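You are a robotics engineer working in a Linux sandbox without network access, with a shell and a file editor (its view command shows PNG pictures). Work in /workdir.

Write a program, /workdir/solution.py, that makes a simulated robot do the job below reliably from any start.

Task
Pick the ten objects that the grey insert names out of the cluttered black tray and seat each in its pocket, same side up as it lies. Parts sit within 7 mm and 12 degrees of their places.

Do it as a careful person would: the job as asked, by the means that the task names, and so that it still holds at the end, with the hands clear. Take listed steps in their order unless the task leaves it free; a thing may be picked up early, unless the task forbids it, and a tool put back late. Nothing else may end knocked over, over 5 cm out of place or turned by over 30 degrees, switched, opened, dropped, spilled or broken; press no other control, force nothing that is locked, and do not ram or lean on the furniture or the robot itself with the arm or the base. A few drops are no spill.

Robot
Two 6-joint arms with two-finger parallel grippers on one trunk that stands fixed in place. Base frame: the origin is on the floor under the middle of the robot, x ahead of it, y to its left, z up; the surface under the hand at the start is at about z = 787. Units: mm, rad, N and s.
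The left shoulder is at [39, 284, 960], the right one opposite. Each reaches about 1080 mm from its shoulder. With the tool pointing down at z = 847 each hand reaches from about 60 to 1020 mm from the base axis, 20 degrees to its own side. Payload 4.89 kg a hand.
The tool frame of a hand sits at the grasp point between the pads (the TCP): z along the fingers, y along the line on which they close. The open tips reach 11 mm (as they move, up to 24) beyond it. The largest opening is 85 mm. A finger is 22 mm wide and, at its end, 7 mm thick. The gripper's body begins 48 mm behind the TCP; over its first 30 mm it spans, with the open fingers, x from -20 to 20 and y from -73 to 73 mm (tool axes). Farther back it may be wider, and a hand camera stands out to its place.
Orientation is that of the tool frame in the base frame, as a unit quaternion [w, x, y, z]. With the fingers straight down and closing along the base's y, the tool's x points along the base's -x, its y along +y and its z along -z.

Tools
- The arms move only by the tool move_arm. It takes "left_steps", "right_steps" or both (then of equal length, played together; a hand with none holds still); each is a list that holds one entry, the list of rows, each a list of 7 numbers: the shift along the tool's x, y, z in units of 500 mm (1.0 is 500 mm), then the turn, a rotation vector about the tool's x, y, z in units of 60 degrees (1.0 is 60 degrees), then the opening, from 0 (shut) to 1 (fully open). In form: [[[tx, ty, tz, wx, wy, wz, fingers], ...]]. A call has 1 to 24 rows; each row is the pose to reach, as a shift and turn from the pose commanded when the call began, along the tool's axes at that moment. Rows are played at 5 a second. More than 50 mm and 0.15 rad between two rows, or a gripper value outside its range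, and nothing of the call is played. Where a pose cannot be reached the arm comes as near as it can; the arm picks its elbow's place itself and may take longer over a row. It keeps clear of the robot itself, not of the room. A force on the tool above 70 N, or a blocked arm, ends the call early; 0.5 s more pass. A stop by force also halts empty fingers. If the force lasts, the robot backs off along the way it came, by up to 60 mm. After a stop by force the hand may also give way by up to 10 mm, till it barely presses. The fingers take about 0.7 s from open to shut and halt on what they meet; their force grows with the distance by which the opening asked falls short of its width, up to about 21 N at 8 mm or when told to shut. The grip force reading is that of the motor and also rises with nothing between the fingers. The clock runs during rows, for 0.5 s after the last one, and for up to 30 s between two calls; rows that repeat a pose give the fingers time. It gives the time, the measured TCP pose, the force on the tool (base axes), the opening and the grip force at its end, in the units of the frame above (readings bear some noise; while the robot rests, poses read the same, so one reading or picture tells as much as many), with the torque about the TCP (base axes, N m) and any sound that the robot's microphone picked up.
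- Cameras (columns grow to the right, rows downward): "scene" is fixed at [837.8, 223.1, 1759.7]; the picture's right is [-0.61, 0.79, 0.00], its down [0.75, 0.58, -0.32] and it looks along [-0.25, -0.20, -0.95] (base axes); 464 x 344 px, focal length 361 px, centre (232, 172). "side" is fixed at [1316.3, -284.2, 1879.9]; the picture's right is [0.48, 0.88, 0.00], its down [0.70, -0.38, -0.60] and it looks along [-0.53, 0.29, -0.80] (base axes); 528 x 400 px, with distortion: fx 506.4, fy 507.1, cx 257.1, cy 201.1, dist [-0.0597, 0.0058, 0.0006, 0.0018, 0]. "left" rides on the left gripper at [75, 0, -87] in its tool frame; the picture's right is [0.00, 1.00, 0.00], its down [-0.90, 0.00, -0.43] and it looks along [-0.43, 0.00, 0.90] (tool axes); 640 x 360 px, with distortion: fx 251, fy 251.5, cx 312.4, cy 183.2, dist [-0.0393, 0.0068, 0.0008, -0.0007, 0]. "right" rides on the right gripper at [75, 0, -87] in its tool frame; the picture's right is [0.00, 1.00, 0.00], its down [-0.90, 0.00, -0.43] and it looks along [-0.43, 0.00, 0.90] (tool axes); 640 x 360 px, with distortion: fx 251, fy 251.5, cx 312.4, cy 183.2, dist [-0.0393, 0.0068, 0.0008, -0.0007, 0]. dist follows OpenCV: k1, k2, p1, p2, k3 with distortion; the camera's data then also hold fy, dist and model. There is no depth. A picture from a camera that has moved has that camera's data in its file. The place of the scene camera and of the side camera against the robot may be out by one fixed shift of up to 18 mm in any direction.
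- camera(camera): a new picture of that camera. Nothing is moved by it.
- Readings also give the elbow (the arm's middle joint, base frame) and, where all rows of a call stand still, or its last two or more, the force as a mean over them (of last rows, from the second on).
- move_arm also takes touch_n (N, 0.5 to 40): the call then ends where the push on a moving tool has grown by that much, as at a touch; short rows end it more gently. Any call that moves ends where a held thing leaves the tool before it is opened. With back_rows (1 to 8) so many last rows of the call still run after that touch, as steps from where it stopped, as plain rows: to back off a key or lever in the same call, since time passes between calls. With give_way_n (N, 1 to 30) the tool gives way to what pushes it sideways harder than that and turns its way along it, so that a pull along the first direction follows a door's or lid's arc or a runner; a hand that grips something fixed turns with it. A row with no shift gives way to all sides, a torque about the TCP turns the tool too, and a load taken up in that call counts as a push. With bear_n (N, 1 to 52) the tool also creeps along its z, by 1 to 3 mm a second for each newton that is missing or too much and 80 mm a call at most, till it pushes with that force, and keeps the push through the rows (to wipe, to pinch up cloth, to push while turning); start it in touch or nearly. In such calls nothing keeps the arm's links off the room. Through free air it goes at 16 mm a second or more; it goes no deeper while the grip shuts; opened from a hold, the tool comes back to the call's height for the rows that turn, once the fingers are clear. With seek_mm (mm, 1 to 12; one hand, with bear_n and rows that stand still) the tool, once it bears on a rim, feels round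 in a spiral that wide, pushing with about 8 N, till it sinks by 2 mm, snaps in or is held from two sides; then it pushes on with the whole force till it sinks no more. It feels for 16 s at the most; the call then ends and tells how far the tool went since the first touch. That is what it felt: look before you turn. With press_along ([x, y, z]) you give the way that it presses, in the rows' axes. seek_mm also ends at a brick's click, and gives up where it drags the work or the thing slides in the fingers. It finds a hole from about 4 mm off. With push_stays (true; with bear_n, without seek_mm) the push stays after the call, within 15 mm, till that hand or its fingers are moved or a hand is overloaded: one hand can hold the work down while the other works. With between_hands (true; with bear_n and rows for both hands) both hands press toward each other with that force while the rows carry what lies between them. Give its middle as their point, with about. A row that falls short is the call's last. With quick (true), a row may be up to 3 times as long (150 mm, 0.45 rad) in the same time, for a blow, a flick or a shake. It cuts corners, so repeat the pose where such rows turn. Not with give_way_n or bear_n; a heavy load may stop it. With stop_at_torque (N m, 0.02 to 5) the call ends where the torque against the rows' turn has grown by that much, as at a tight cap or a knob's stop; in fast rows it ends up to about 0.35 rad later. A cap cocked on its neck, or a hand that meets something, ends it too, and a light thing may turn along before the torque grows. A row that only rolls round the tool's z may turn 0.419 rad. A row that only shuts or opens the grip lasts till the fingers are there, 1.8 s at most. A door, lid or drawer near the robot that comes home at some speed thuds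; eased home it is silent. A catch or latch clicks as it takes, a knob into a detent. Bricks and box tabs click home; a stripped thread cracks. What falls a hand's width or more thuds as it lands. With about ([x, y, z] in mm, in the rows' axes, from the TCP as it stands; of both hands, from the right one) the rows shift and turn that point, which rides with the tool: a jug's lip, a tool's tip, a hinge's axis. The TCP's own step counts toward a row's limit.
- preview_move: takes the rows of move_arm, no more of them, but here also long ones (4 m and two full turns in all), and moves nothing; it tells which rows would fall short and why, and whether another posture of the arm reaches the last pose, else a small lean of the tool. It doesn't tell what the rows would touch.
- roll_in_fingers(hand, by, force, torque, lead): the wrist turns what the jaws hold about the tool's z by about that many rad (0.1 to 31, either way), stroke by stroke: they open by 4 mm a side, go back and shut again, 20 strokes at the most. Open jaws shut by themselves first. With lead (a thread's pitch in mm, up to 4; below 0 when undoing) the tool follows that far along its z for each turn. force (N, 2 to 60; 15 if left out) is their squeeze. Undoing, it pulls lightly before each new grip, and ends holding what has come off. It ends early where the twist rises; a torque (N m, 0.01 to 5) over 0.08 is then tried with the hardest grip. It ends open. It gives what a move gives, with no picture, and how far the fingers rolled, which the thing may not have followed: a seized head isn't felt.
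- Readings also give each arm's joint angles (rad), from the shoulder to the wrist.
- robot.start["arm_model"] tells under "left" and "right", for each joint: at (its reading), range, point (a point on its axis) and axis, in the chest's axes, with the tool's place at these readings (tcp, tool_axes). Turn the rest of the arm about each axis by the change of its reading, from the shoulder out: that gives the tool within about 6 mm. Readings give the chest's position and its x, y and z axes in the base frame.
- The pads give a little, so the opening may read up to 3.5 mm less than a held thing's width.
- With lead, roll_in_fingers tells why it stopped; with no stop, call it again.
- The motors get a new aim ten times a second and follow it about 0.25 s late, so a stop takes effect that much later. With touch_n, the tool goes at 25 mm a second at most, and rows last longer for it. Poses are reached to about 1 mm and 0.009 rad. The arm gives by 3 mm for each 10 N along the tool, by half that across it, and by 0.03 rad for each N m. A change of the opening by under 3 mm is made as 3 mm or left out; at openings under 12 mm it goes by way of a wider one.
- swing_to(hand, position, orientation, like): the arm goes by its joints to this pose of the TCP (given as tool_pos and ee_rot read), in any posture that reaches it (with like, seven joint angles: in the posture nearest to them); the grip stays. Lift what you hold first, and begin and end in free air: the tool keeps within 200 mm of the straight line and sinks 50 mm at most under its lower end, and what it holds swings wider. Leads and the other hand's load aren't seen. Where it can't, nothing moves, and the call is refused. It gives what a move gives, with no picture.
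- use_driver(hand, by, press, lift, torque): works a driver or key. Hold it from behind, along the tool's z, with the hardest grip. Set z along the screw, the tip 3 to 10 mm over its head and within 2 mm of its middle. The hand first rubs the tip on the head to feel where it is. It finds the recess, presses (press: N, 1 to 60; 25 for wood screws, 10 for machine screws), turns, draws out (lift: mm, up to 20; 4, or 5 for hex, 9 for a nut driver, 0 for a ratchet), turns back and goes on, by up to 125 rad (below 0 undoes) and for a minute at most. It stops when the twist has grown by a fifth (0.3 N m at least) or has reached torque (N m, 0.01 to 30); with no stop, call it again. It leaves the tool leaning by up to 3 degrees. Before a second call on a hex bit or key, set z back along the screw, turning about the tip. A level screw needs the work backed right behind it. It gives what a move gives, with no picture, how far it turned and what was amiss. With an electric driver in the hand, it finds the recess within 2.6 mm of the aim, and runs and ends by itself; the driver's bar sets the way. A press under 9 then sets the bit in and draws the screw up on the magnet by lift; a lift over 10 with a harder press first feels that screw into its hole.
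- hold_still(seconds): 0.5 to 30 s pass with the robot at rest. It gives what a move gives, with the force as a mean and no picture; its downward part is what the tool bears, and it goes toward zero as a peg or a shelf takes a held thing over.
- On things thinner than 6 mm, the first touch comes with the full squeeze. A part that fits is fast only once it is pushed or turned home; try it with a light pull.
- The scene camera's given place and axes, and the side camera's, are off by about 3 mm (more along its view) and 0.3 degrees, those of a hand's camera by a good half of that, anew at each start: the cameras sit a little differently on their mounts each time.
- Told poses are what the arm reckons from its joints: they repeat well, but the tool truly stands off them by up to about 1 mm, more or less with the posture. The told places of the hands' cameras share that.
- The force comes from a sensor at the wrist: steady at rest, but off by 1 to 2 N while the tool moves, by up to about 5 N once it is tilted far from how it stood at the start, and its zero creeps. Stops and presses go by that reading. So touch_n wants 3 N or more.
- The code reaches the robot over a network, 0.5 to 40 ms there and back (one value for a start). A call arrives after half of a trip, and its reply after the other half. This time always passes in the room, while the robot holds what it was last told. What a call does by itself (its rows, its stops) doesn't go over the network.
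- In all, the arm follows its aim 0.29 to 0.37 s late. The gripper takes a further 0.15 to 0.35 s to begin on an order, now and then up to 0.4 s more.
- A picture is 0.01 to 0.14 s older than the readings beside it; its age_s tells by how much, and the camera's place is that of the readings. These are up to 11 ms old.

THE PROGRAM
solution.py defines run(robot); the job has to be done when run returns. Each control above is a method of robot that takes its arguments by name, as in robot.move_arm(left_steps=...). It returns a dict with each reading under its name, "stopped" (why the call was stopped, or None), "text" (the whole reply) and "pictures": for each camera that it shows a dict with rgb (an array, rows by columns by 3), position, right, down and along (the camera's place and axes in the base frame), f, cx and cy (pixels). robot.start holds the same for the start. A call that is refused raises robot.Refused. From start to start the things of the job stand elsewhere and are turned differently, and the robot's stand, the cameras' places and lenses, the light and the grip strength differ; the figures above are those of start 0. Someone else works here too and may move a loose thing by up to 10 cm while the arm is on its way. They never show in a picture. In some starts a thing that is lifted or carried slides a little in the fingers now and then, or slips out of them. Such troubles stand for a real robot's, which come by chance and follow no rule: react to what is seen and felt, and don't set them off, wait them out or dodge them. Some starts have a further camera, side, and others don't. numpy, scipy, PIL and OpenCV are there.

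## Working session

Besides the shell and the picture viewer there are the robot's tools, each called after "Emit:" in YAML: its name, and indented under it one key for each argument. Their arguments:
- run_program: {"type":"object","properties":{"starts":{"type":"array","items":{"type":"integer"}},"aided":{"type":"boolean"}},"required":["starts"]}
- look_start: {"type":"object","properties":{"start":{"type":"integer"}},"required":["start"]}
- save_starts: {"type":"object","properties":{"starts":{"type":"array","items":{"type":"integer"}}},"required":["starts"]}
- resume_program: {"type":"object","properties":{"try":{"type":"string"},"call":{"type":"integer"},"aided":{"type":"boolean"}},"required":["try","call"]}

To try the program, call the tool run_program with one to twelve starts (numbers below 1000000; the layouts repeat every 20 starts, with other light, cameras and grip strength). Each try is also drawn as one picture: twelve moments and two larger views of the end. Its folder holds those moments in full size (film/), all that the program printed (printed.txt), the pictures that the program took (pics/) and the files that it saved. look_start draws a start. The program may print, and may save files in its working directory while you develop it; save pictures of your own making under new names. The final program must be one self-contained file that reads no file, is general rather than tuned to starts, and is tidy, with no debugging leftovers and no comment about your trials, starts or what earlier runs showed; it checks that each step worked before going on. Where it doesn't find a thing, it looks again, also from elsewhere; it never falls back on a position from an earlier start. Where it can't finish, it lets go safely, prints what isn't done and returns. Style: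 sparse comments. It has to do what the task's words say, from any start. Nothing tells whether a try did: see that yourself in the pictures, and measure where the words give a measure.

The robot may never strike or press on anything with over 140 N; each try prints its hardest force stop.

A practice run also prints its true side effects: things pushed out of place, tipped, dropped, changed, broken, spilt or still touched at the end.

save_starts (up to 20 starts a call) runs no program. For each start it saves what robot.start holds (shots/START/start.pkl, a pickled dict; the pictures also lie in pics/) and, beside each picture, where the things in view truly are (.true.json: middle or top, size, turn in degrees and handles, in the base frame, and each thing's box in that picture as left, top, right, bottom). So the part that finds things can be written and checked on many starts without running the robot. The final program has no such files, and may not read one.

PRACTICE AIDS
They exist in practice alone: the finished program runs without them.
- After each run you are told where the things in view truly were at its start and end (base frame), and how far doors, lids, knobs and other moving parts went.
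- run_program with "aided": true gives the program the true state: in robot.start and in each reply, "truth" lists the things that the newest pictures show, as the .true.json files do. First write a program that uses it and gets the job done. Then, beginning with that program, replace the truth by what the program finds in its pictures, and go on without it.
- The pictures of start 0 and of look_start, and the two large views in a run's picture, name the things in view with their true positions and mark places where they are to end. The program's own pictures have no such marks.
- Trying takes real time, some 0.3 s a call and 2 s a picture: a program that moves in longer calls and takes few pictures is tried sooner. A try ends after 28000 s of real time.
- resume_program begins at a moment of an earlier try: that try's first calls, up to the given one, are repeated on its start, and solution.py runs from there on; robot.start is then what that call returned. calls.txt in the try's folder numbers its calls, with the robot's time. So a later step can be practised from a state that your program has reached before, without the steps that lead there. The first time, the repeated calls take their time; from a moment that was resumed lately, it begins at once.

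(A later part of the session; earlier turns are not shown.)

```bash
cd /workdir && cat src/d_arm.py && ls runs | tail -20 && cat dev/hooks.py | head -120
```

```text
# ---------------------------------------------------------------- the arms

class Setback(Exception):
    """A step did not work."""


class Stuck(Setback):
    """Trying again is of no use until something else has changed."""


class Link:
    """The line to the robot, with its latest readings."""

    def __init__(self, robot):
        self.robot, self.readings, self.moves = robot, robot.start, 0

    def move(self, **arguments):
        self.moves += 1
        try:
            self.readings = self.robot.move_arm(**arguments)
        except self.robot.Refused as refusal:
            raise Setback(f"a move was refused: {refusal}") from refusal
        return self.readings["stopped"]

    def picture(self, camera):
        return self.robot.camera(camera=camera)["pictures"][camera]


class Arm:
    TRAVEL_Z, HIGH_Z = 935.0, 1080.0

    def __init__(self, link, side):
        self.link, self.side = link, side
        self.sign = 1 if side == "left" else -1
        self.shoulder = np.array([60, 420 * self.sign, 960.0])
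        self.rest = pose((400, 540 * self.sign, 1120), DOWN)
        self.mount = CAMERA_MOUNT
        self.opening = WIDEST

    @property
    def tool(self):
        w, x, y, z = self.link.readings[self.side + "_ee_rot"]
        return pose(self.link.readings[self.side + "_tool_pos"], Rotation.from_quat([x, y, z, w]).as_matrix())

    @property
    def width(self):
        return float(self.link.readings[self.side + "_gripper_width"])

    @property
    def is_holding(self):
        """Whether the fingers, told to shut, have halted on something."""
        return self.width > 0.4

    @property
    def parked(self):
        return np.linalg.norm(self.tool[:3, 3] - self.rest[:3, 3]) < 30

    def wrist(self, tools):
        """The wrist's place from the shoulder, and the bearing of the arm's plane."""
        wrist = tools[..., :3, 3] - 242 * tools[..., :3, 2] - self.shoulder
        aside = np.arcsin(134 / np.maximum(np.hypot(wrist[..., 0], wrist[..., 1]), 134))
        return wrist, np.arctan2(wrist[..., 1], wrist[..., 0]) + self.sign * aside

    def strain(self, tools):
        """How awkward each tool pose is for this arm; infinite where it is out of reach."""
        wrist, bearing = self.wrist(tools)
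        outward = np.stack([np.cos(bearing), np.sin(bearing), 0 * bearing], -1)
        link = unit(np.cross(tools[..., :3, 2], np.cross(Z, outward)))
        forearm_end = wrist - 100 * link
        radial, height = (forearm_end * outward).sum(-1), forearm_end[..., 2]
        stretch = np.hypot(radial, height)
        roll = np.arccos(np.clip(-(link * tools[..., :3, 0]).sum(-1), -1, 1))
        from_trunk = np.hypot(wrist[..., 0] + 20, np.maximum(np.abs(wrist[..., 1] + self.shoulder[1]) - 284, 0))
        possible = (stretch < 803) & (radial > 200) & (height > -40) & (roll < 2.7) & (from_trunk > 240)
        return np.where(possible, 0.8 * ramp(stretch, 770, 803) + 0.12 * roll ** 2, np.inf)

    def lean_and_heading(self, tool):
        lean = swing(-Z, tool[:3, 2])
        level = lean.T @ tool[:3, :3] @ DOWN
        bearing = self.wrist(tool)[1]
        return rotvec(lean), bearing + (np.arctan2(level[1, 0], level[0, 0]) - bearing + np.pi) % (2 * np.pi) - np.pi

    def between(self, start, end, step, least=1):
        """Poses from start to end that never wind the wrist past its stop."""
        (lean, heading), (end_lean, end_heading) = self.lean_and_heading(start), self.lean_and_heading(end)
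        shift, tilt, twist = end[:3, 3] - start[:3, 3], end_lean - lean, end_heading - heading
        count = np.ceil(max(np.linalg.norm(shift) / step, (np.linalg.norm(tilt) + abs(twist)) / 0.12, least))
        return [pose(start[:3, 3] + share * shift,
                     spin(lean + share * tilt) @ spin((heading + share * twist) * Z) @ DOWN)
                for share in np.arange(1, count + 1) / count]

    def play(self, poses, **options):
        origin = inverse(self.tool)
        rows = [np.r_[step[:3, 3] / 500, rotvec(step) / np.radians(60), self.opening / WIDEST].tolist()
                for step in (origin @ target for target in poses)]
        return self.link.move(**{self.side + "_steps": [rows]}, **options)

    def move(self, *waypoints, step=45, pause=0, **options):
        """Go through the waypoints. Returns False if a touch ended the move."""
        poses = [self.tool]
        for waypoint in waypoints:
            poses += self.between(poses[-1], waypoint, step)
        poses = poses[1:] + poses[-1:] * pause
        for first in range(0, len(poses), 24):
            stopped = self.play(poses[first:first + 24], **options)
            if stopped and "touch_n" in options:
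                return False
            if stopped:
                raise Setback(stopped)
        if np.linalg.norm(self.tool[:3, 3] - poses[-1][:3, 3]) > (8 if "touch_n" in options else 35):
            raise Setback(f"the {self.side} hand did not get there")
        return True

    def feel(self, *waypoints, force=4.0):
        return self.move(*waypoints, step=5, touch_n=force)

    def set_opening(self, opening):
        self.opening = float(np.clip(opening, 0, WIDEST))
        self.play([self.tool] * 3)

    def raised(self, tool, z):
        return shifted(tool, max(z - tool[2, 3], 0) * Z)

    def let_go(self):
        self.set_opening(self.width + 10)
        clear = self.tool @ pose(-65 * Z)
        self.move(clear, self.raised(shifted(clear, 15 * Z), self.TRAVEL_Z), step=22, pause=2)

    def travel(self, target, opening=None):
        """Go over everything on the table to a pose in free air, and come to rest."""
        if self.tool[2, 3] < self.TRAVEL_Z - 15:
            self.move(self.raised(self.tool, self.TRAVEL_Z), step=25)
        self.opening = self.opening if opening is None else min(opening, WIDEST)
        above = self.raised(target, self.HIGH_Z)
        if self.parked and target[2, 3] < self.HIGH_Z:
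            self.move(shifted(above, 70 * unit(self.shoulder - above[:3, 3])), target, pause=2)
        else:
            self.move(target, pause=2)

    def park(self):
        if not self.parked:
            clear = self.raised(self.tool, self.TRAVEL_Z)
            inward = unit((self.shoulder - clear[:3, 3]) * (1, 1, 0))
            self.move(clear, self.raised(shifted(clear, 40 * inward), self.HIGH_Z), self.rest)

    def picture(self):
        picture = self.link.picture(self.side)
        tool = pose(self.tool[:3, 3], View.told_pose(picture)[:3, :3] @ CAMERA_MOUNT[:3, :3].T)
        view = View(picture, tool @ self.mount)
        view.block([apply(tool, solid) for solid in finger_solids(round(min(self.width, WIDEST)))], 4)
        return view

    def tool_in(self, view):
        return view.camera @ inverse(self.mount)

    def calibrate(self):
        """Find how the camera sits on the hand from the outline of the open fingers."""
        view = self.picture()
        view.blocked[:] = 0
        fit = align(FINGERS, [view], self.tool_in(view) @ FINGER_PLANE, view.camera, (3, 3, 3, 0.15, 0.15, 0.15), 14)
        if fit.support > 0.55:
            self.mount = FINGER_PLANE @ inverse(fit.frame) @ view.camera
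        return fit.support > 0.55

    def viewpoint(self, target, distance, slant=0.0):
        """The cost and tool pose of a look at a point, slanted sideways by so many degrees."""
        ray = turn(Y, -13) @ Z
        across = np.cross(target - self.shoulder, Z)
        options = []
        for tilt in (-8, 0, 10, 20, 30, 40):
            rotation = turn(across, tilt) @ turn(X, slant) @ DOWN
            tool = pose(target - rotation @ (distance * ray + CAMERA_MOUNT[:3, 3]), rotation)
            tool = self.raised(tool, self.TRAVEL_Z + abs(slant))
            options.append((float(self.strain(tool)) + 0.04 * tilt, tool))
        return min(options, key=lambda option: option[0])
019_start100
019_start101
019_start102
019_start103
019_start104
019_start105
019_start108
019_start110
020_start100
020_start101
020_start102
020_start103
020_start104
020_start110
021_start100
021_start101
021_start102
021_start103
021_start104
021_start110


# ======== development hooks
import pickle as _pk, time as _time, traceback as _tb, sys as _sys
np.set_printoptions(suppress=True, linewidth=200, precision=1)
_N={'spool':'spool','cross':'cross block','hex':'hex prism','tape':'round tape measure','statuette':'printed statuette','step block':'printed step block','figure':'toy figure','connector':'pipe connector','stamp':'self-inking stamp','hook pack':'wall hook pack'}
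class _Stop(BaseException): pass
class _D: calls=0; t0=_time.time(); truth={}; job=None; c0=None
def _d(A,B): return np.r_[A[:3,3]-B[:3,3],np.degrees(rotvec(A@inverse(B)))]
def _p(A): return np.r_[A[:3,3],np.degrees(rotvec(A))] if A is not None else None
def _t(n):
    t=_D.truth.get(_N[n]); return '' if not t else f" TRUE {t['centre']} yaw {t['yaw']} tilt {t['tilt']} z {t['foot_top_z']}"
def _state():
    j=_D.job
    return dict(insert=j.scene.insert,tray=j.scene.tray,parts=dict(j.scene.parts),last_seen=dict(j.eyes.last_seen),mounts=[a.mount for a in j.arms],openings=[a.opening for a in j.arms])
def _wrap(cls,name):
    def deco(f):
        old=getattr(cls,name); setattr(cls,name,lambda self,*a,**k:f(old,self,*a,**k))
    return deco
@_wrap(Link,'move')
def _(old,self,**k):
    if _D.c0 is None: _D.c0=self.readings['clock']
    if _D.calls>_MAXCALLS or self.readings['clock']-_D.c0>_MAXCLOCK: raise _Stop()
    r=old(self,**k); _D.calls+=1; R=self.readings; h='left' if 'left_steps' in k else 'right'
    f=_sys._getframe(); names=[]
    while f: names.append(f.f_code.co_name); f=f.f_back
    names=[n for n in names if n not in('_','<lambda>','play','move')][:2]
    extra=[l[:150] for l in R['text'].split('\n') if not l.startswith(('left_','right_','chest','clock','stopped in row')) and l.strip() and 'joints allow' not in l]
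    print(f"   #{_D.calls} {R['clock']:.0f}s {h[0]} {'<'.join(names)} n{len(k[h+'_steps'][0])} {R[h+'_tool_pos']} w{R[h+'_gripper_width']} g{R[h+'_grip_force']} F{R[h+'_wrist_force']}",(r or '').replace('the force on the tool changed by as much as was asked','TOUCH')[:110],*extra)
    return r
def _picture(self,camera):
    r=self.robot.camera(camera=camera); _D.calls+=1
    _D.truth={t['name']:t for t in r.get('truth',[])}
    _D.last=r
    return r['pictures'][camera]
Link.picture=_picture
@_wrap(Arm,'picture')
def _(old,self):
    v=old(self); v.n=_D.calls; r=dict(_D.last); r['last']={k:x for k,x in self.link.readings.items() if k!='pictures'}; r['mount']=self.mount; r['state']=_state()
    _pk.dump(r,open(f'snap_{_D.calls:03d}.pkl','wb')); return v
@_wrap(Arm,'calibrate')
def _(old,self):
    r=old(self); print('CAL',self.side,r,_d(self.mount,CAMERA_MOUNT)); return r
_LOG=[]
_fit_shape,_align=fit_shape,align
def fit_shape(shape,views,guess,*a,**k):
    f=_fit_shape(shape,views,guess,*a,**k); who=_sys._getframe(1).f_code.co_name; who=_sys._getframe(2).f_code.co_name if who=='fit' else who; n=[n for n in SHAPES if SHAPES[n] is shape][0]
    if who not in('search','settle','<listcomp>','apart_from_clutter'):
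        print(f"FIT {who} {n} v{[getattr(v,'n',0) for v in views]} s{f.support:.2f} at {middle(n,f.frame)} {_p(f.frame)[3:]} d{_d(f.frame,guess)}{_t(n)}"); _LOG.append((who,n,[getattr(v,'n',0) for v in views],guess,f.frame,f.support))
    return f
def align(model,views,guess,*a,**k):
    f=_align(model,views,guess,*a,**k)
    if isinstance(model,Outline): print('OUT',{id(INSERT):'insert',id(TRAY):'tray',id(FINGERS):'fingers'}.get(id(model)),f's{f.support:.2f}',_p(f.frame))
    return f
@_wrap(Observer,'search')
def _(old,self,n,views,*a,**k):
    t=_time.process_time(); f=old(self,n,views,*a,**k)
    print(f"SEARCH {n} v{[getattr(v,'n',0) for v in views]} s{f.support:.2f} {_p(f.frame)} {_time.process_time()-t:.1f}s{_t(n)}")
    if f.frame is not None: _LOG.append(('search',n,[getattr(v,'n',0) for v in views],f.frame,f.frame,f.support))
    return f
@_wrap(Job,'plan')
def _(old,self,n):
    p=old(self,n); l,h=p.arm.lean_and_heading(self.scene.parts[n]@p.hold)
    print(f"PLAN {n} cost {p.cost:.1f} {p.arm.side} grip{p.grip.centre} tilt {np.degrees(np.linalg.norm(l)):.0f} yaw {np.degrees(h):.0f} op {p.opening} side {p.sidestep} goal {_p(p.goal)}"); return p
@_wrap(Job,'seat')
def _(old,self,n):
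    if not self.scene.is_seated(n):
        print(f'=== {n} call {_D.calls} real {_time.time()-_D.t0:.0f}s'); _pk.dump(_state(),open(f'state_{_D.calls:03d}.pkl','wb'))
        old(self,n); print('===',n,'SEATED' if self.scene.is_seated(n) else 'NOT SEATED')
@_wrap(Job,'__init__')
def _(old,self,robot):
    old(self,robot); _D.job=self
    if _RESUME:
        s=_pk.loads(bytes.fromhex(_RESUME)); sc=self.scene; sc.insert,sc.tray,sc.parts=s['insert'],s['tray'],s['parts']; self.eyes.last_seen=s['last_seen']
        for a,m,o in zip(self.arms,s['mounts'],s['openings']): a.mount,a.opening=m,o
        self.eyes.find_furniture=lambda:None; self.eyes.survey=lambda:delattr(self.eyes,'survey')
        if 'left_tool_pos' not in robot.start: self.link.readings=robot.hold_still(seconds=0.5)
_run=run
def run(robot):
    try: (_CUSTOM if '_CUSTOM' in globals() else _run)(robot)
    except _Stop: print('BUDGET')
    except Exception: _tb.print_exc(file=_sys.stdout)
    _pk.dump(_LOG,open('fits.pkl','wb')); print(f'real {_time.time()-_D.t0:.0f}s calls {_D.calls}')
```

```bash
cd /workdir && cat src/a_geom.py src/b_models.py
```

```text
"""Kitting: take the ten named parts out of the tray and seat each in its pocket of the insert.

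Lengths are in mm. A pose is a 4 x 4 matrix in the base frame unless it is said otherwise.
"""
from collections import namedtuple
from contextlib import suppress
from functools import cached_property, lru_cache, partial
from itertools import product

import cv2
import numpy as np
from scipy import ndimage
from scipy.spatial import ConvexHull
from scipy.spatial.transform import Rotation

X, Y, Z = np.eye(3)
DOWN = np.diag([-1.0, 1.0, -1.0])


# ---------------------------------------------------------------- geometry

def unit(v):
    v = np.asarray(v, float)
    return v / (np.linalg.norm(v, axis=-1, keepdims=True) + 1e-12)


def spin(vector):
    return Rotation.from_rotvec(vector).as_matrix()


def turn(axis, degrees):
    return spin(unit(axis) * np.radians(degrees))


def rotvec(rotation):
    return Rotation.from_matrix(rotation[:3, :3]).as_rotvec()


def angle(a, b):
    return np.degrees(np.arccos(np.clip(unit(a) @ unit(b), -1, 1)))


def swing(a, b):
    """The least rotation that takes direction a to b."""
    axis = np.cross(a, b)
    if np.linalg.norm(axis) < 1e-6:
        axis = np.cross(a, X if abs(a[0]) < 0.9 else Y)
    return turn(axis, angle(a, b))


def pose(position=(0, 0, 0), rotation=np.eye(3)):
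    matrix = np.eye(4)
    matrix[:3, :3], matrix[:3, 3] = rotation, position
    return matrix


def inverse(frame):
    return pose(-frame[:3, 3] @ frame[:3, :3], frame[:3, :3].T)


def apply(frame, points):
    return np.asarray(points) @ frame[:3, :3].T + frame[:3, 3]


def shifted(frame, by):
    return pose(frame[:3, 3] + by, frame[:3, :3])


def ramp(value, low, high):
    return np.clip((value - low) / (high - low), 0, 1)


def plane_grid(xs, ys, z):
    return np.stack(np.broadcast_arrays(xs[:, None], ys[None, :], float(z)), -1)


def thinned(points, spacing):
    return points[np.unique(points // spacing, axis=0, return_index=True)[1]]


def sample(image, pixels, mode=cv2.INTER_LINEAR, outside=0):
    pixels = np.clip(pixels, -50, 5000).astype(np.float32)
    if pixels.ndim == 2:
        return sample(image, pixels[None], mode, outside)[0]
    return cv2.remap(image, pixels, None, mode, borderValue=outside)


def fill_hull(image, pixels, value=1):
    corners = np.round(np.clip(pixels, -2000, 2000) * 16).astype(np.int32)
    cv2.fillConvexPoly(image, cv2.convexHull(corners), value, shift=4)


def rectangle(length, width):
    return np.array([(-1, -1), (1, -1), (1, 1), (-1, 1)]) * (length / 2, width / 2)


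def polygon(radius, sides, phase=0.0):
    at = np.radians(phase + np.arange(sides) * 360 / sides)
    return radius * np.c_[np.cos(at), np.sin(at)]


def rounded(length, width, radius):
    arc = polygon(radius, 24, 7.5) / np.cos(np.radians(7.5))
    return arc + np.sign(arc) * (length / 2 - radius, width / 2 - radius)


def plus(span, arm):
    quarter = np.array([(span, -arm), (span, arm), (arm, arm)]) / 2
    return np.vstack([quarter @ turn(Z, 90 * k)[:2, :2].T for k in range(4)])


def symmetric(half):
    return np.vstack([half, np.array(half)[::-1] * (1, -1)])


# Convex solids, each given by its corner points.

def prism(outline, low, high, axis=2):
    return np.vstack([np.insert(np.array(outline, float), axis, end, axis=1) for end in (low, high)])


def box(x0, x1, y0, y1, z0, z1):
    return prism([(x0, y0), (x1, y0), (x1, y1), (x0, y1)], z0, z1)


def lathe(*profile, sides=24):
    return np.vstack([np.insert(polygon(radius, sides), 2, z, axis=1) for radius, z in profile])


def ball(centre, radii):
    latitudes = np.radians(np.linspace(-80, 80, 9))
    return lathe(*zip(np.cos(latitudes), np.sin(latitudes)), sides=16) * radii + centre


def rod(start, end, radius, end_radius):
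    along = np.subtract(end, start)
    points = lathe((radius, 0), (end_radius, np.linalg.norm(along)), sides=16)
    return points @ swing(Z, unit(along)).T + start


def pebble(centre, size, radius, roll=0.0):
    """A box with rounded edges, rolled about x."""
    signs = box(-1, 1, -1, 1, -1, 1)[:, None]
    bulge = unit(box(0, 1, 0, 1, 0, 1)[1:])
    points = signs * (np.divide(size, 2) - radius + radius * bulge)
    return points.reshape(-1, 3) @ turn(X, roll).T + centre


def both_sides(*solids):
    return [solid * (1, side, 1) for solid in solids for side in (1, -1)]


# Points along edges: direction, the normals of the two faces, the length stood for, the colour.
Edges = namedtuple("Edges", "point along face_a face_b length colour")


def edge_samples(segments, spacing):
    rows = []
    for start, end, face_a, face_b, colour in segments:
        length = np.linalg.norm(end - start)
        count = max(1, round(length / spacing))
        for share in (np.arange(count) + 0.5) / count:
            point = start + share * (end - start)
            rows.append((point, unit(end - start), face_a, face_b, length / count, colour))
    return Edges(*map(np.array, zip(*rows)))


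def subset(table, keep):
    return type(table)(*(column[keep] for column in table))


class Outline:
    """Flat loops with the material to the left of their direction, and walls of some depth below."""

    def __init__(self, loops, colour, spacing, depth=0.0):
        loops = [np.insert(np.array(loop, float), 2, 0, axis=1) for loop in loops]
        self.depth = depth
        self.edges = edge_samples([(a, b, Z, unit(np.cross(b - a, Z)), colour) for loop in loops
                                   for a, b in zip(loop, np.roll(loop, -1, 0))], spacing)

    def contour(self, view, frame):
        edges = self.edges
        sight = apply(inverse(frame), view.eye) - edges.point
        wall_pixels = view.focal[0] * self.depth * (sight * edges.face_b).sum(1) / (sight * sight).sum(1)
        edges = subset(edges, (wall_pixels <= 0) | (wall_pixels > 4))
        return edges, edges.face_b, np.ones(len(edges.point), bool)


class Shape:
    """A union of coloured convex solids."""
    CELL, MARGIN = 2.0, 24.0

    def __init__(self, **solids):
        self.solids = [(colour, points) for colour, group in solids.items() for points in group]
        self.colours = list(solids)
        self.paints = [colour for colour in solids if colour != "clear"]
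        self.corners = np.vstack([points for _, points in self.solids])
        self.low, self.high = self.corners.min(0), self.corners.max(0)
        self.middle = (self.low + self.high) / 2
        self.radius = np.linalg.norm(self.corners - self.middle, axis=1).max()
        self.grain = max(self.radius / 9, 4)

    @cached_property
    def planes(self):
        return [np.unique(ConvexHull(points).equations.round(4), axis=0) for _, points in self.solids]

    def depths(self, points):
        points = points.astype(np.float32)
        return np.array([(points @ planes[:, :3].T.astype(np.float32) + planes[:, 3].astype(np.float32)).max(1)
                         for planes in self.planes])

    @cached_property
    def edges(self):
        tables = []
        for index, (colour, points) in enumerate(self.solids):
            hull = ConvexHull(points)
            normals = hull.equations[:, :3]
            segments = [(*points[np.delete(hull.simplices[a], k)], normals[a], normals[b], colour)
                        for (a, k), b in np.ndenumerate(hull.neighbors)
                        if a < b and normals[a] @ normals[b] < 0.99999]
            table = edge_samples(segments, 2.5)
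            buried = (np.delete(self.depths(table.point), index, 0) < 0.3).any(0)
            tables.append(subset(table, ~buried))
        return Edges(*map(np.concatenate, zip(*tables)))

    @cached_property
    def field(self):
        xs, ys, zs = (np.arange(low - self.MARGIN, high + self.MARGIN, self.CELL)
                      for low, high in zip(self.low, self.high))
        layers = [self.depths(plane_grid(xs, ys, z).reshape(-1, 3)).min(0) for z in zs]
        return np.stack(layers, -1).reshape(len(xs), len(ys), len(zs))

    def distance(self, points):
        cells = (points - self.low + self.MARGIN) / self.CELL
        return ndimage.map_coordinates(self.field, cells.T, order=1, cval=self.MARGIN)

    @cached_property
    def inner(self):
        return np.argwhere(self.field < 0) * self.CELL + self.low - self.MARGIN

    @cached_property
    def skin(self):
        """Points on the surface, a few mm apart."""
        near = np.argwhere((self.field > -1.7) & (self.field < 0.5)) * self.CELL + self.low - self.MARGIN
        return thinned(np.vstack([self.edges.point, near]), 5)

    @cached_property
    def coat(self):
        """Points on the coloured surfaces, close enough to fill a coarse silhouette, and the paint of each."""
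        near = np.argwhere(np.abs(self.field + 0.2) < 1.2) * self.CELL + self.low - self.MARGIN
        near = thinned(near, 0.8 * self.grain)
        depths = np.array([self.depths(near)[[own == paint for own, _ in self.solids]].min(0) for paint in self.paints])
        return near[depths.min(0) < 1], depths.argmin(0)[depths.min(0) < 1]

    @cached_property
    def rests(self):
        """The directions, in its own axes, that can point up while it lies still; the steadiest first."""
        planes = ConvexHull(self.corners - self.inner.mean(0)).equations
        ups, heights = -planes[:, :3], -planes[:, 3]
        feet = -ups * heights[:, None]
        stable = (feet @ planes[:, :3].T + planes[:, 3]).max(1) < 0.05
        return ups[stable][np.argsort(heights[stable])]

    def hides(self, points, eye):
        """Whether the shape stands between each of its points and the eye."""
        rays = unit(eye - points)
        hidden = np.zeros(len(points), bool)
        for planes in self.planes:
            slope = rays @ planes[:, :3].T + 1e-9
            reach = -(points @ planes[:, :3].T + planes[:, 3] + 0.2) / slope
            enter = np.where(slope < 0, reach, 0).max(1)
            leave = np.where(slope > 0, reach, np.inf).min(1)
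            hidden |= leave > np.maximum(enter, 0)
        return hidden

    def draw(self, project, size, colour=None):
        mask = np.zeros(size, np.uint8)
        for own, points in self.solids:
            if own == colour or (colour is None and own != "clear"):
                fill_hull(mask, project(points))
        return mask

    def contour(self, view, frame):
        """The edges that show in the view, the way out from each, and which of them are outline."""
        edges, eye = self.edges, apply(inverse(frame), view.eye)
        seen_a, seen_b = (((eye - edges.point) * face).sum(1) > 0 for face in (edges.face_a, edges.face_b))
        sharp = (edges.face_a * edges.face_b).sum(1) < 0.6
        chosen = np.flatnonzero(((seen_a != seen_b) | (seen_a & sharp)) & (edges.colour != "clear"))
        edges, rim, sharp = subset(edges, chosen), (seen_a != seen_b)[chosen], sharp[chosen]
        a_is_lower = (edges.face_a - edges.face_b) @ frame[2, :3] < 0
        side = np.where(a_is_lower[:, None], edges.face_a - edges.face_b, edges.face_b - edges.face_a)
        side[rim] = (edges.face_a + edges.face_b)[rim]
        out = unit(np.cross(edges.along, eye - edges.point))
        out *= np.sign((out * side).sum(1))[:, None]

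        def project(points):
            return view.project(apply(frame, points))

        pixels = project(edges.point)
        beside = pixels + 1.8 * unit(project(edges.point + out) - pixels)
        for colour in self.colours:
            covered = sample(self.draw(project, view.size, colour), beside, cv2.INTER_NEAREST) > 0
            rim &= ~(covered & (edges.colour == colour))
        keep = rim | sharp
        keep[keep] = ~self.hides(edges.point[keep], eye)
        return subset(edges, keep), out[keep], rim[keep]


# ---------------------------------------------------------------- the kit

CARD, CARD_SIZE = np.array([-2.5, -1.5, 35.1]), np.array([112.0, 94.0, 0.0])
BLISTER, BLISTER_SIZE = CARD + (7, 5, 0), np.array([55.0, 47.0, 0.0])

# The parts as they sit in their pockets. What is "clear" takes up room but is not looked for.
SHAPES = {
    "spool": Shape(purple=[lathe((16, 0), (16, 6)), lathe((9, 5), (9, 31)), lathe((16, 30), (16, 36))]),
    "cross": Shape(white=[box(-16, 16, -6, 6, 0, 30), box(-6, 6, -16, 16, 0, 30)]),
    "hex": Shape(green=[prism(polygon(18, 6, 30), 0, 34)]),
    "tape": Shape(red=[lathe((17.5, 0), (21, 1.5), (22.5, 5), (22.5, 17), (21.6, 20.5), (19, 23), (15.5, 24))]),
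    "statuette": Shape(brown=[
        box(-28.5, 28.5, -34.5, 34.5, 0, 13.5), lathe((19.5, 13), (13.5, 52)) + 6.5 * X,
        ball((6.5, 0, 49.5), (14, 19.5, 6.5)), ball((5.5, 0, 72), (15.5, 15.5, 15.5)),
        *both_sides(rod((7.5, 19, 52), (2.5, 21, 34), 5.5, 5.5), rod((2.5, 21, 36), (-20, 11, 36), 5, 5),
                    pebble((-12, 11, 22), (30, 10, 20), 3))]),
    "step block": Shape(orange=[
        box(-49, 10, -16.5, 16.5, 0, 16.5), box(-23, 10, -4, 16.5, 0, 31.5),
        prism([(-7.5, 0), (-4, 55.5), (1, 67), (10, 67), (10, 0)], -4, 16.5, axis=1),
        prism([(-40, 0), (-27, 35.5), (-13, 40), (49, 40), (49, 0)], -16.5, -3, axis=1),
        prism([(-31.3, 0), (3, 75), (49, 75), (49, 0)], -16.5, -3, axis=1)]),
    "figure": Shape(yellow=[
        ball((-1, 0, 21), (42.5, 31.5, 21)), ball((27.5, 0, 19.5), (14, 32, 14.5)),
        ball((55, 0, 21.5), (16.5, 16, 16)), rod((34, 0, 21.5), (50, 0, 21.5), 13, 13),
        *both_sides(rod((-2, 10.5, 19), (-57, 25.5, 16), 19, 15.5), pebble((-64, 29, 18), (14.5, 23.5, 33), 4),
                    rod((25, 15.5, 19.5), (11.5, 45, 20.5), 13.5, 10), pebble((7.5, 53, 20.5), (15.5, 13, 8.5), 3),
                    rod((7, 49, 24), (-5.5, 49, 20.5), 2.8, 2.8))]),
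    "connector": Shape(crimson=[
        rod((-60, 1.5, 13), (45, -0.5, 12.5), 13.2, 13.2), rod((-43, 2.5, 19), (-59, 9, 44.5), 9.5, 9.5),
        pebble((-15.5, -6.5, 23.5), (31.5, 17, 16.5), 3), pebble((52.5, -5, 24.5), (31.5, 26, 46), 6),
        pebble((37.5, 8, 6), (31, 14, 12), 2), pebble((-59.5, 1.5, 12), (13, 27, 24), 4)]),
    "stamp": Shape(
        white=[*both_sides(prism([(-34.5, 0), (-34.5, 36), (-1, 35.5), (31, 31), (31, 2.5), (-1, 0)], 24.5, 30, 1)),
               box(-34.5, -25.5, -26, 26, 32, 36), box(-34.5, -25.5, -26, 26, 0, 4)],
        plum=[prism([(-14, 1), (-14, 34.5), (35, 33), (35, 0)], -23.5, 23.5, axis=1)],
        clear=[box(35, 43, -22.5, 22.5, 2, 31), box(-23, -14, -19, 19, 4, 30)]),
    "hook pack": Shape(blue=[prism(rounded(*CARD_SIZE[:2], 9), 0.4, 0.9) + CARD],
                       clear=[prism(rectangle(*BLISTER_SIZE[:2]), -CARD[2], -0.6) + BLISTER]),
}

# Turns about z, in degrees, that leave a part as it was.
SYMMETRY = {"spool": 15, "tape": 15, "hex": 60, "cross": 90}
ROUND = ("spool", "tape")
PACK = "hook pack"
UNDER_CARD = Shape(clear=[prism(rounded(*CARD_SIZE[:2], 9), -CARD[2], 0.9) + CARD])

# Where the pads close, along which axis, on what width, how far the tips pass that point, and how poor a grip it is.
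Grip = namedtuple("Grip", "centre axis width depth cost")
GRIPS = {
    "spool": [Grip((0, 0, 30), Y, 32, 12, 0), Grip((0, 0, 32), Y, 32, 6, 0.5), Grip((6, 0, 18), Z, 36, 5, 1)],
    "cross": [Grip((0, 0, 25), Y, 32, 9, 0), Grip((0, 0, 25), unit(X + Y), 31, 6, 1), Grip((6, 0, 15), Z, 30, 5, 1)],
    "hex": [Grip((0, 0, 26), X, 31, 9, 0), Grip((0, 0, 26), Y, 36, 5, 0.8), Grip((6, 0, 17), Z, 34, 5, 1)],
    "tape": [Grip((0, 0, 15), Y, 44.5, 6, 0), Grip((6, 0, 15), Y, 44.5, 6, 0.4), Grip((0, 0, 17.5), Y, 44.5, 5, 0.7),
             Grip((8, 0, 12), Z, 24, 7, 1)],
    "statuette": [Grip((5, 0, 46), Y, 52, 8, 0), Grip((6.5, 0, 48), X, 28, 6, 1.5),
                  *(Grip((5.5, 0, 72), turn(Z, heading) @ Y, 31, 9, 2) for heading in range(0, 180, 30))],
    "step block": [Grip((3, 0, 58), Y, 33, 11, 0), Grip((27, -9.7, 64), Y, 13.7, 10, 1), Grip((0, 0, 10), Y, 33, 8, 2),
                   Grip((24, -9.7, 68), X, 49, 8, 3), Grip((3, 8, 52), X, 14.5, 5, 3)],
    "figure": [Grip((-17, 0, 20), Y, 69, 6, 0), Grip((55, 0, 22), Y, 32, 7, 4),
               *(Grip((-3, 10 * side, 21), Z, 41, 8, 4) for side in (1, -1))],
    "connector": [Grip((11, 0, 15), Y, 27, 7, 0), Grip((-12, -6.5, 29), Y, 18, 3.5, 3), Grip((50, -5, 40), Y, 26, 9, 1),
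                  Grip((11, 0, 12.7), Z, 27, 6, 1), Grip((52.5, -5, 38), X, 31.5, 6, 2.5)],
    "stamp": [Grip((7, 0, 28), Y, 60, 11, 0), Grip((7, 0, 29), Y, 60, 6, 0.5), Grip((7, 0, 12), Y, 60, 6, 1),
              *(Grip((-2, 19 * side, 17.5), Z, 35, 8, 2) for side in (1, -1))],
    # For the pack, the axis points in from the edge of its card.
    "hook pack": [Grip(CARD + edge + aside * CARD_SIZE * np.cross(Z, inward), inward, 0.8, depth, cost + 7 * abs(aside))
                  for edge, inward, depth, cost in (((-55, 3, 0), X, 22, 0), ((4, -46, 0), Y, 19, 1),
                                                    ((55, 3, 0), -X, 15, 2), ((4, 46, 0), -Y, 13, 2.5))
                  for aside in (0, -0.13, 0.13, -0.26, 0.26, -0.38, 0.38)],
}
BLISTER_GRIPS = [Grip(BLISTER - 17 * Z, Y, 48, 6, 0), Grip(BLISTER - 17 * Z, X, 56, 6, 1)]

FIGURE_POCKET = symmetric([
    (74, 2.8), (68.5, 13), (57.4, 18.8), (51.5, 18.6), (46.2, 16.7), (42.5, 18.2), (25.8, 49.3), (19.5, 53.7),
    (17.5, 59.7), (14.3, 62.2), (0.5, 62.4), (-9, 53.2), (-10.5, 47.2), (-4.3, 40), (-4.5, 37.5), (-7.5, 35.5),
    (-13.4, 35.4), (-43.5, 41.8), (-49.8, 44.3), (-56, 43), (-68, 44.3), (-72.2, 42), (-74.3, 39), (-73.7, 18.2),
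    (-66.3, 13), (-62.2, 7.4), (-52, 3.7), (-50, 0.5)])

# Each pocket's middle on the insert, its outline and the colour of its floor.
Pocket = namedtuple("Pocket", "centre outline colour")
POCKETS = {
    "spool": Pocket((150, 92), polygon(18.5, 24), "purple"),
    "cross": Pocket((150, 10), plus(36.6, 16.6), "white"),
    "hex": Pocket((80, -8), polygon(20.4, 6, 30), "green"),
    "tape": Pocket((5, -8), polygon(26.2, 32), "red"),
    "statuette": Pocket((150, -98), rectangle(63.6, 75.6), "brown"),
    "step block": Pocket((-130, 40), rectangle(104.6, 39.6), "orange"),
    "figure": Pocket((-112, -72), FIGURE_POCKET, "yellow"),
    "connector": Pocket((-112, 112), rectangle(142.6, 42.6), "crimson"),
    "stamp": Pocket((32, -98), rectangle(93.6, 66.6), "white"),
    "hook pack": Pocket((40, 90), rectangle(77.6, 65.6), "blue"),
}

TABLE_Z, BOARD_Z, FLOOR_Z, POCKET_Z, INSERT_Z, RIM_Z, CLUTTER_Z = 787.0, 800.0, 803.0, 806.0, 819.0, 862.0, 890.0
INSERT_EDGE = rectangle(400, 300)
BOARD_FRONT, BOARD_SIDES = -205.0, (-640.0, 130.0)
TRAY_FLOOR, TRAY_SLOPE, TRAY_TAPER = np.array([215.0, 178.0]), 0.5, 1.4e-4
TRAY_EDGE = np.array([(x, y * (1 + TRAY_TAPER * x)) for x, y in rounded(501, 418.7, 33)])
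INSERT = Outline([INSERT_EDGE] + [pocket.outline[::-1] + pocket.centre for pocket in POCKETS.values()],
                 "grey", 4, INSERT_Z - POCKET_Z)
POCKET_FLOORS = [Shape(**{pocket.colour: [prism(pocket.outline + pocket.centre, POCKET_Z - INSERT_Z, -10)]})
                 for pocket in POCKETS.values()]
TRAY = Outline([TRAY_EDGE], "black", 8)


# ---------------------------------------------------------------- the gripper, in its tool frame

WIDEST = 85.0
CAMERA_MOUNT = pose((75, 0, -87), turn(Y, -25.5) @ turn(Z, 90))

# The open fingers' outline as their own camera sees it, drawn on a plane through them.
FINGER_PLANE = pose((6, 0, 0), np.array([Z, Y, -X]).T)
FINGERS = Outline([symmetric([
    (-70, 9), (-39.5, 36.5), (-39.3, 34.2), (-10.5, 34.2), (-3.6, 36.4), (12.1, 43.1), (14.4, 44.9), (14.3, 52.7),
    (5.4, 52.7), (5.4, 55), (0.6, 56.9), (-22.8, 56.9), (-25.2, 60.1), (-27.8, 61.2), (-30.4, 61.3), (-32.8, 68.2),
    (-30.3, 71.5), (-29.7, 75.2), (-31.2, 78.7), (-33.6, 80.6), (-36.8, 81), (-70, 77)])], "black", 1.5)


def tip_length(opening):
    """How far the finger tips reach beyond the TCP."""
    return np.sqrt(57.15 ** 2 - (opening / 2 - 4.9) ** 2) - 32.3


@lru_cache(maxsize=None)
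def finger_solids(opening):
    gap, tip = opening / 2, tip_length(opening)
    knuckle = (0, np.interp(gap, (0, 17, 42), (54, 58, 61)), np.interp(gap, (0, 17, 42), (-62, -74, -90)))
    joint = prism(polygon(8, 8), -14, 14, axis=0)
    return [box(-20, 20, -40, 40, -100, -62)] + both_sides(
        box(-11, 11, gap, gap + 7, tip - 38, tip), box(-8, 8, gap + 7, gap + 13, tip - 38, tip - 8),
        prism([(gap, tip - 38), (gap + 15, tip - 38), (gap + 31, tip - 48), (20, -88), (6, -80)], -17, 17, axis=0),
        np.vstack([joint + (0, gap + 24, tip - 48), joint + knuckle]))


WRIST_SOLIDS = [box(37, 100, -15, 15, -125, -80), box(-54, -28, -20, 20, -120, -80),
                lathe((38, -90), (42, -240), sides=12)]


def wire_points(solids, spacing):
    """Points along the edges of solids and across their faces."""
    points = []
    for corners in solids:
        for triangle in corners[ConvexHull(corners).simplices]:
            for a, b in zip(triangle, np.roll(triangle, 1, 0)):
                points.append(np.linspace(a, b, 2 + int(np.linalg.norm(a - b) / spacing)))
    return np.unique(np.vstack(points).round(1), axis=0)


WRIST_POINTS = wire_points(WRIST_SOLIDS, 16)


@lru_cache(maxsize=None)
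def finger_points(opening):
    return wire_points(finger_solids(opening), 9)
```

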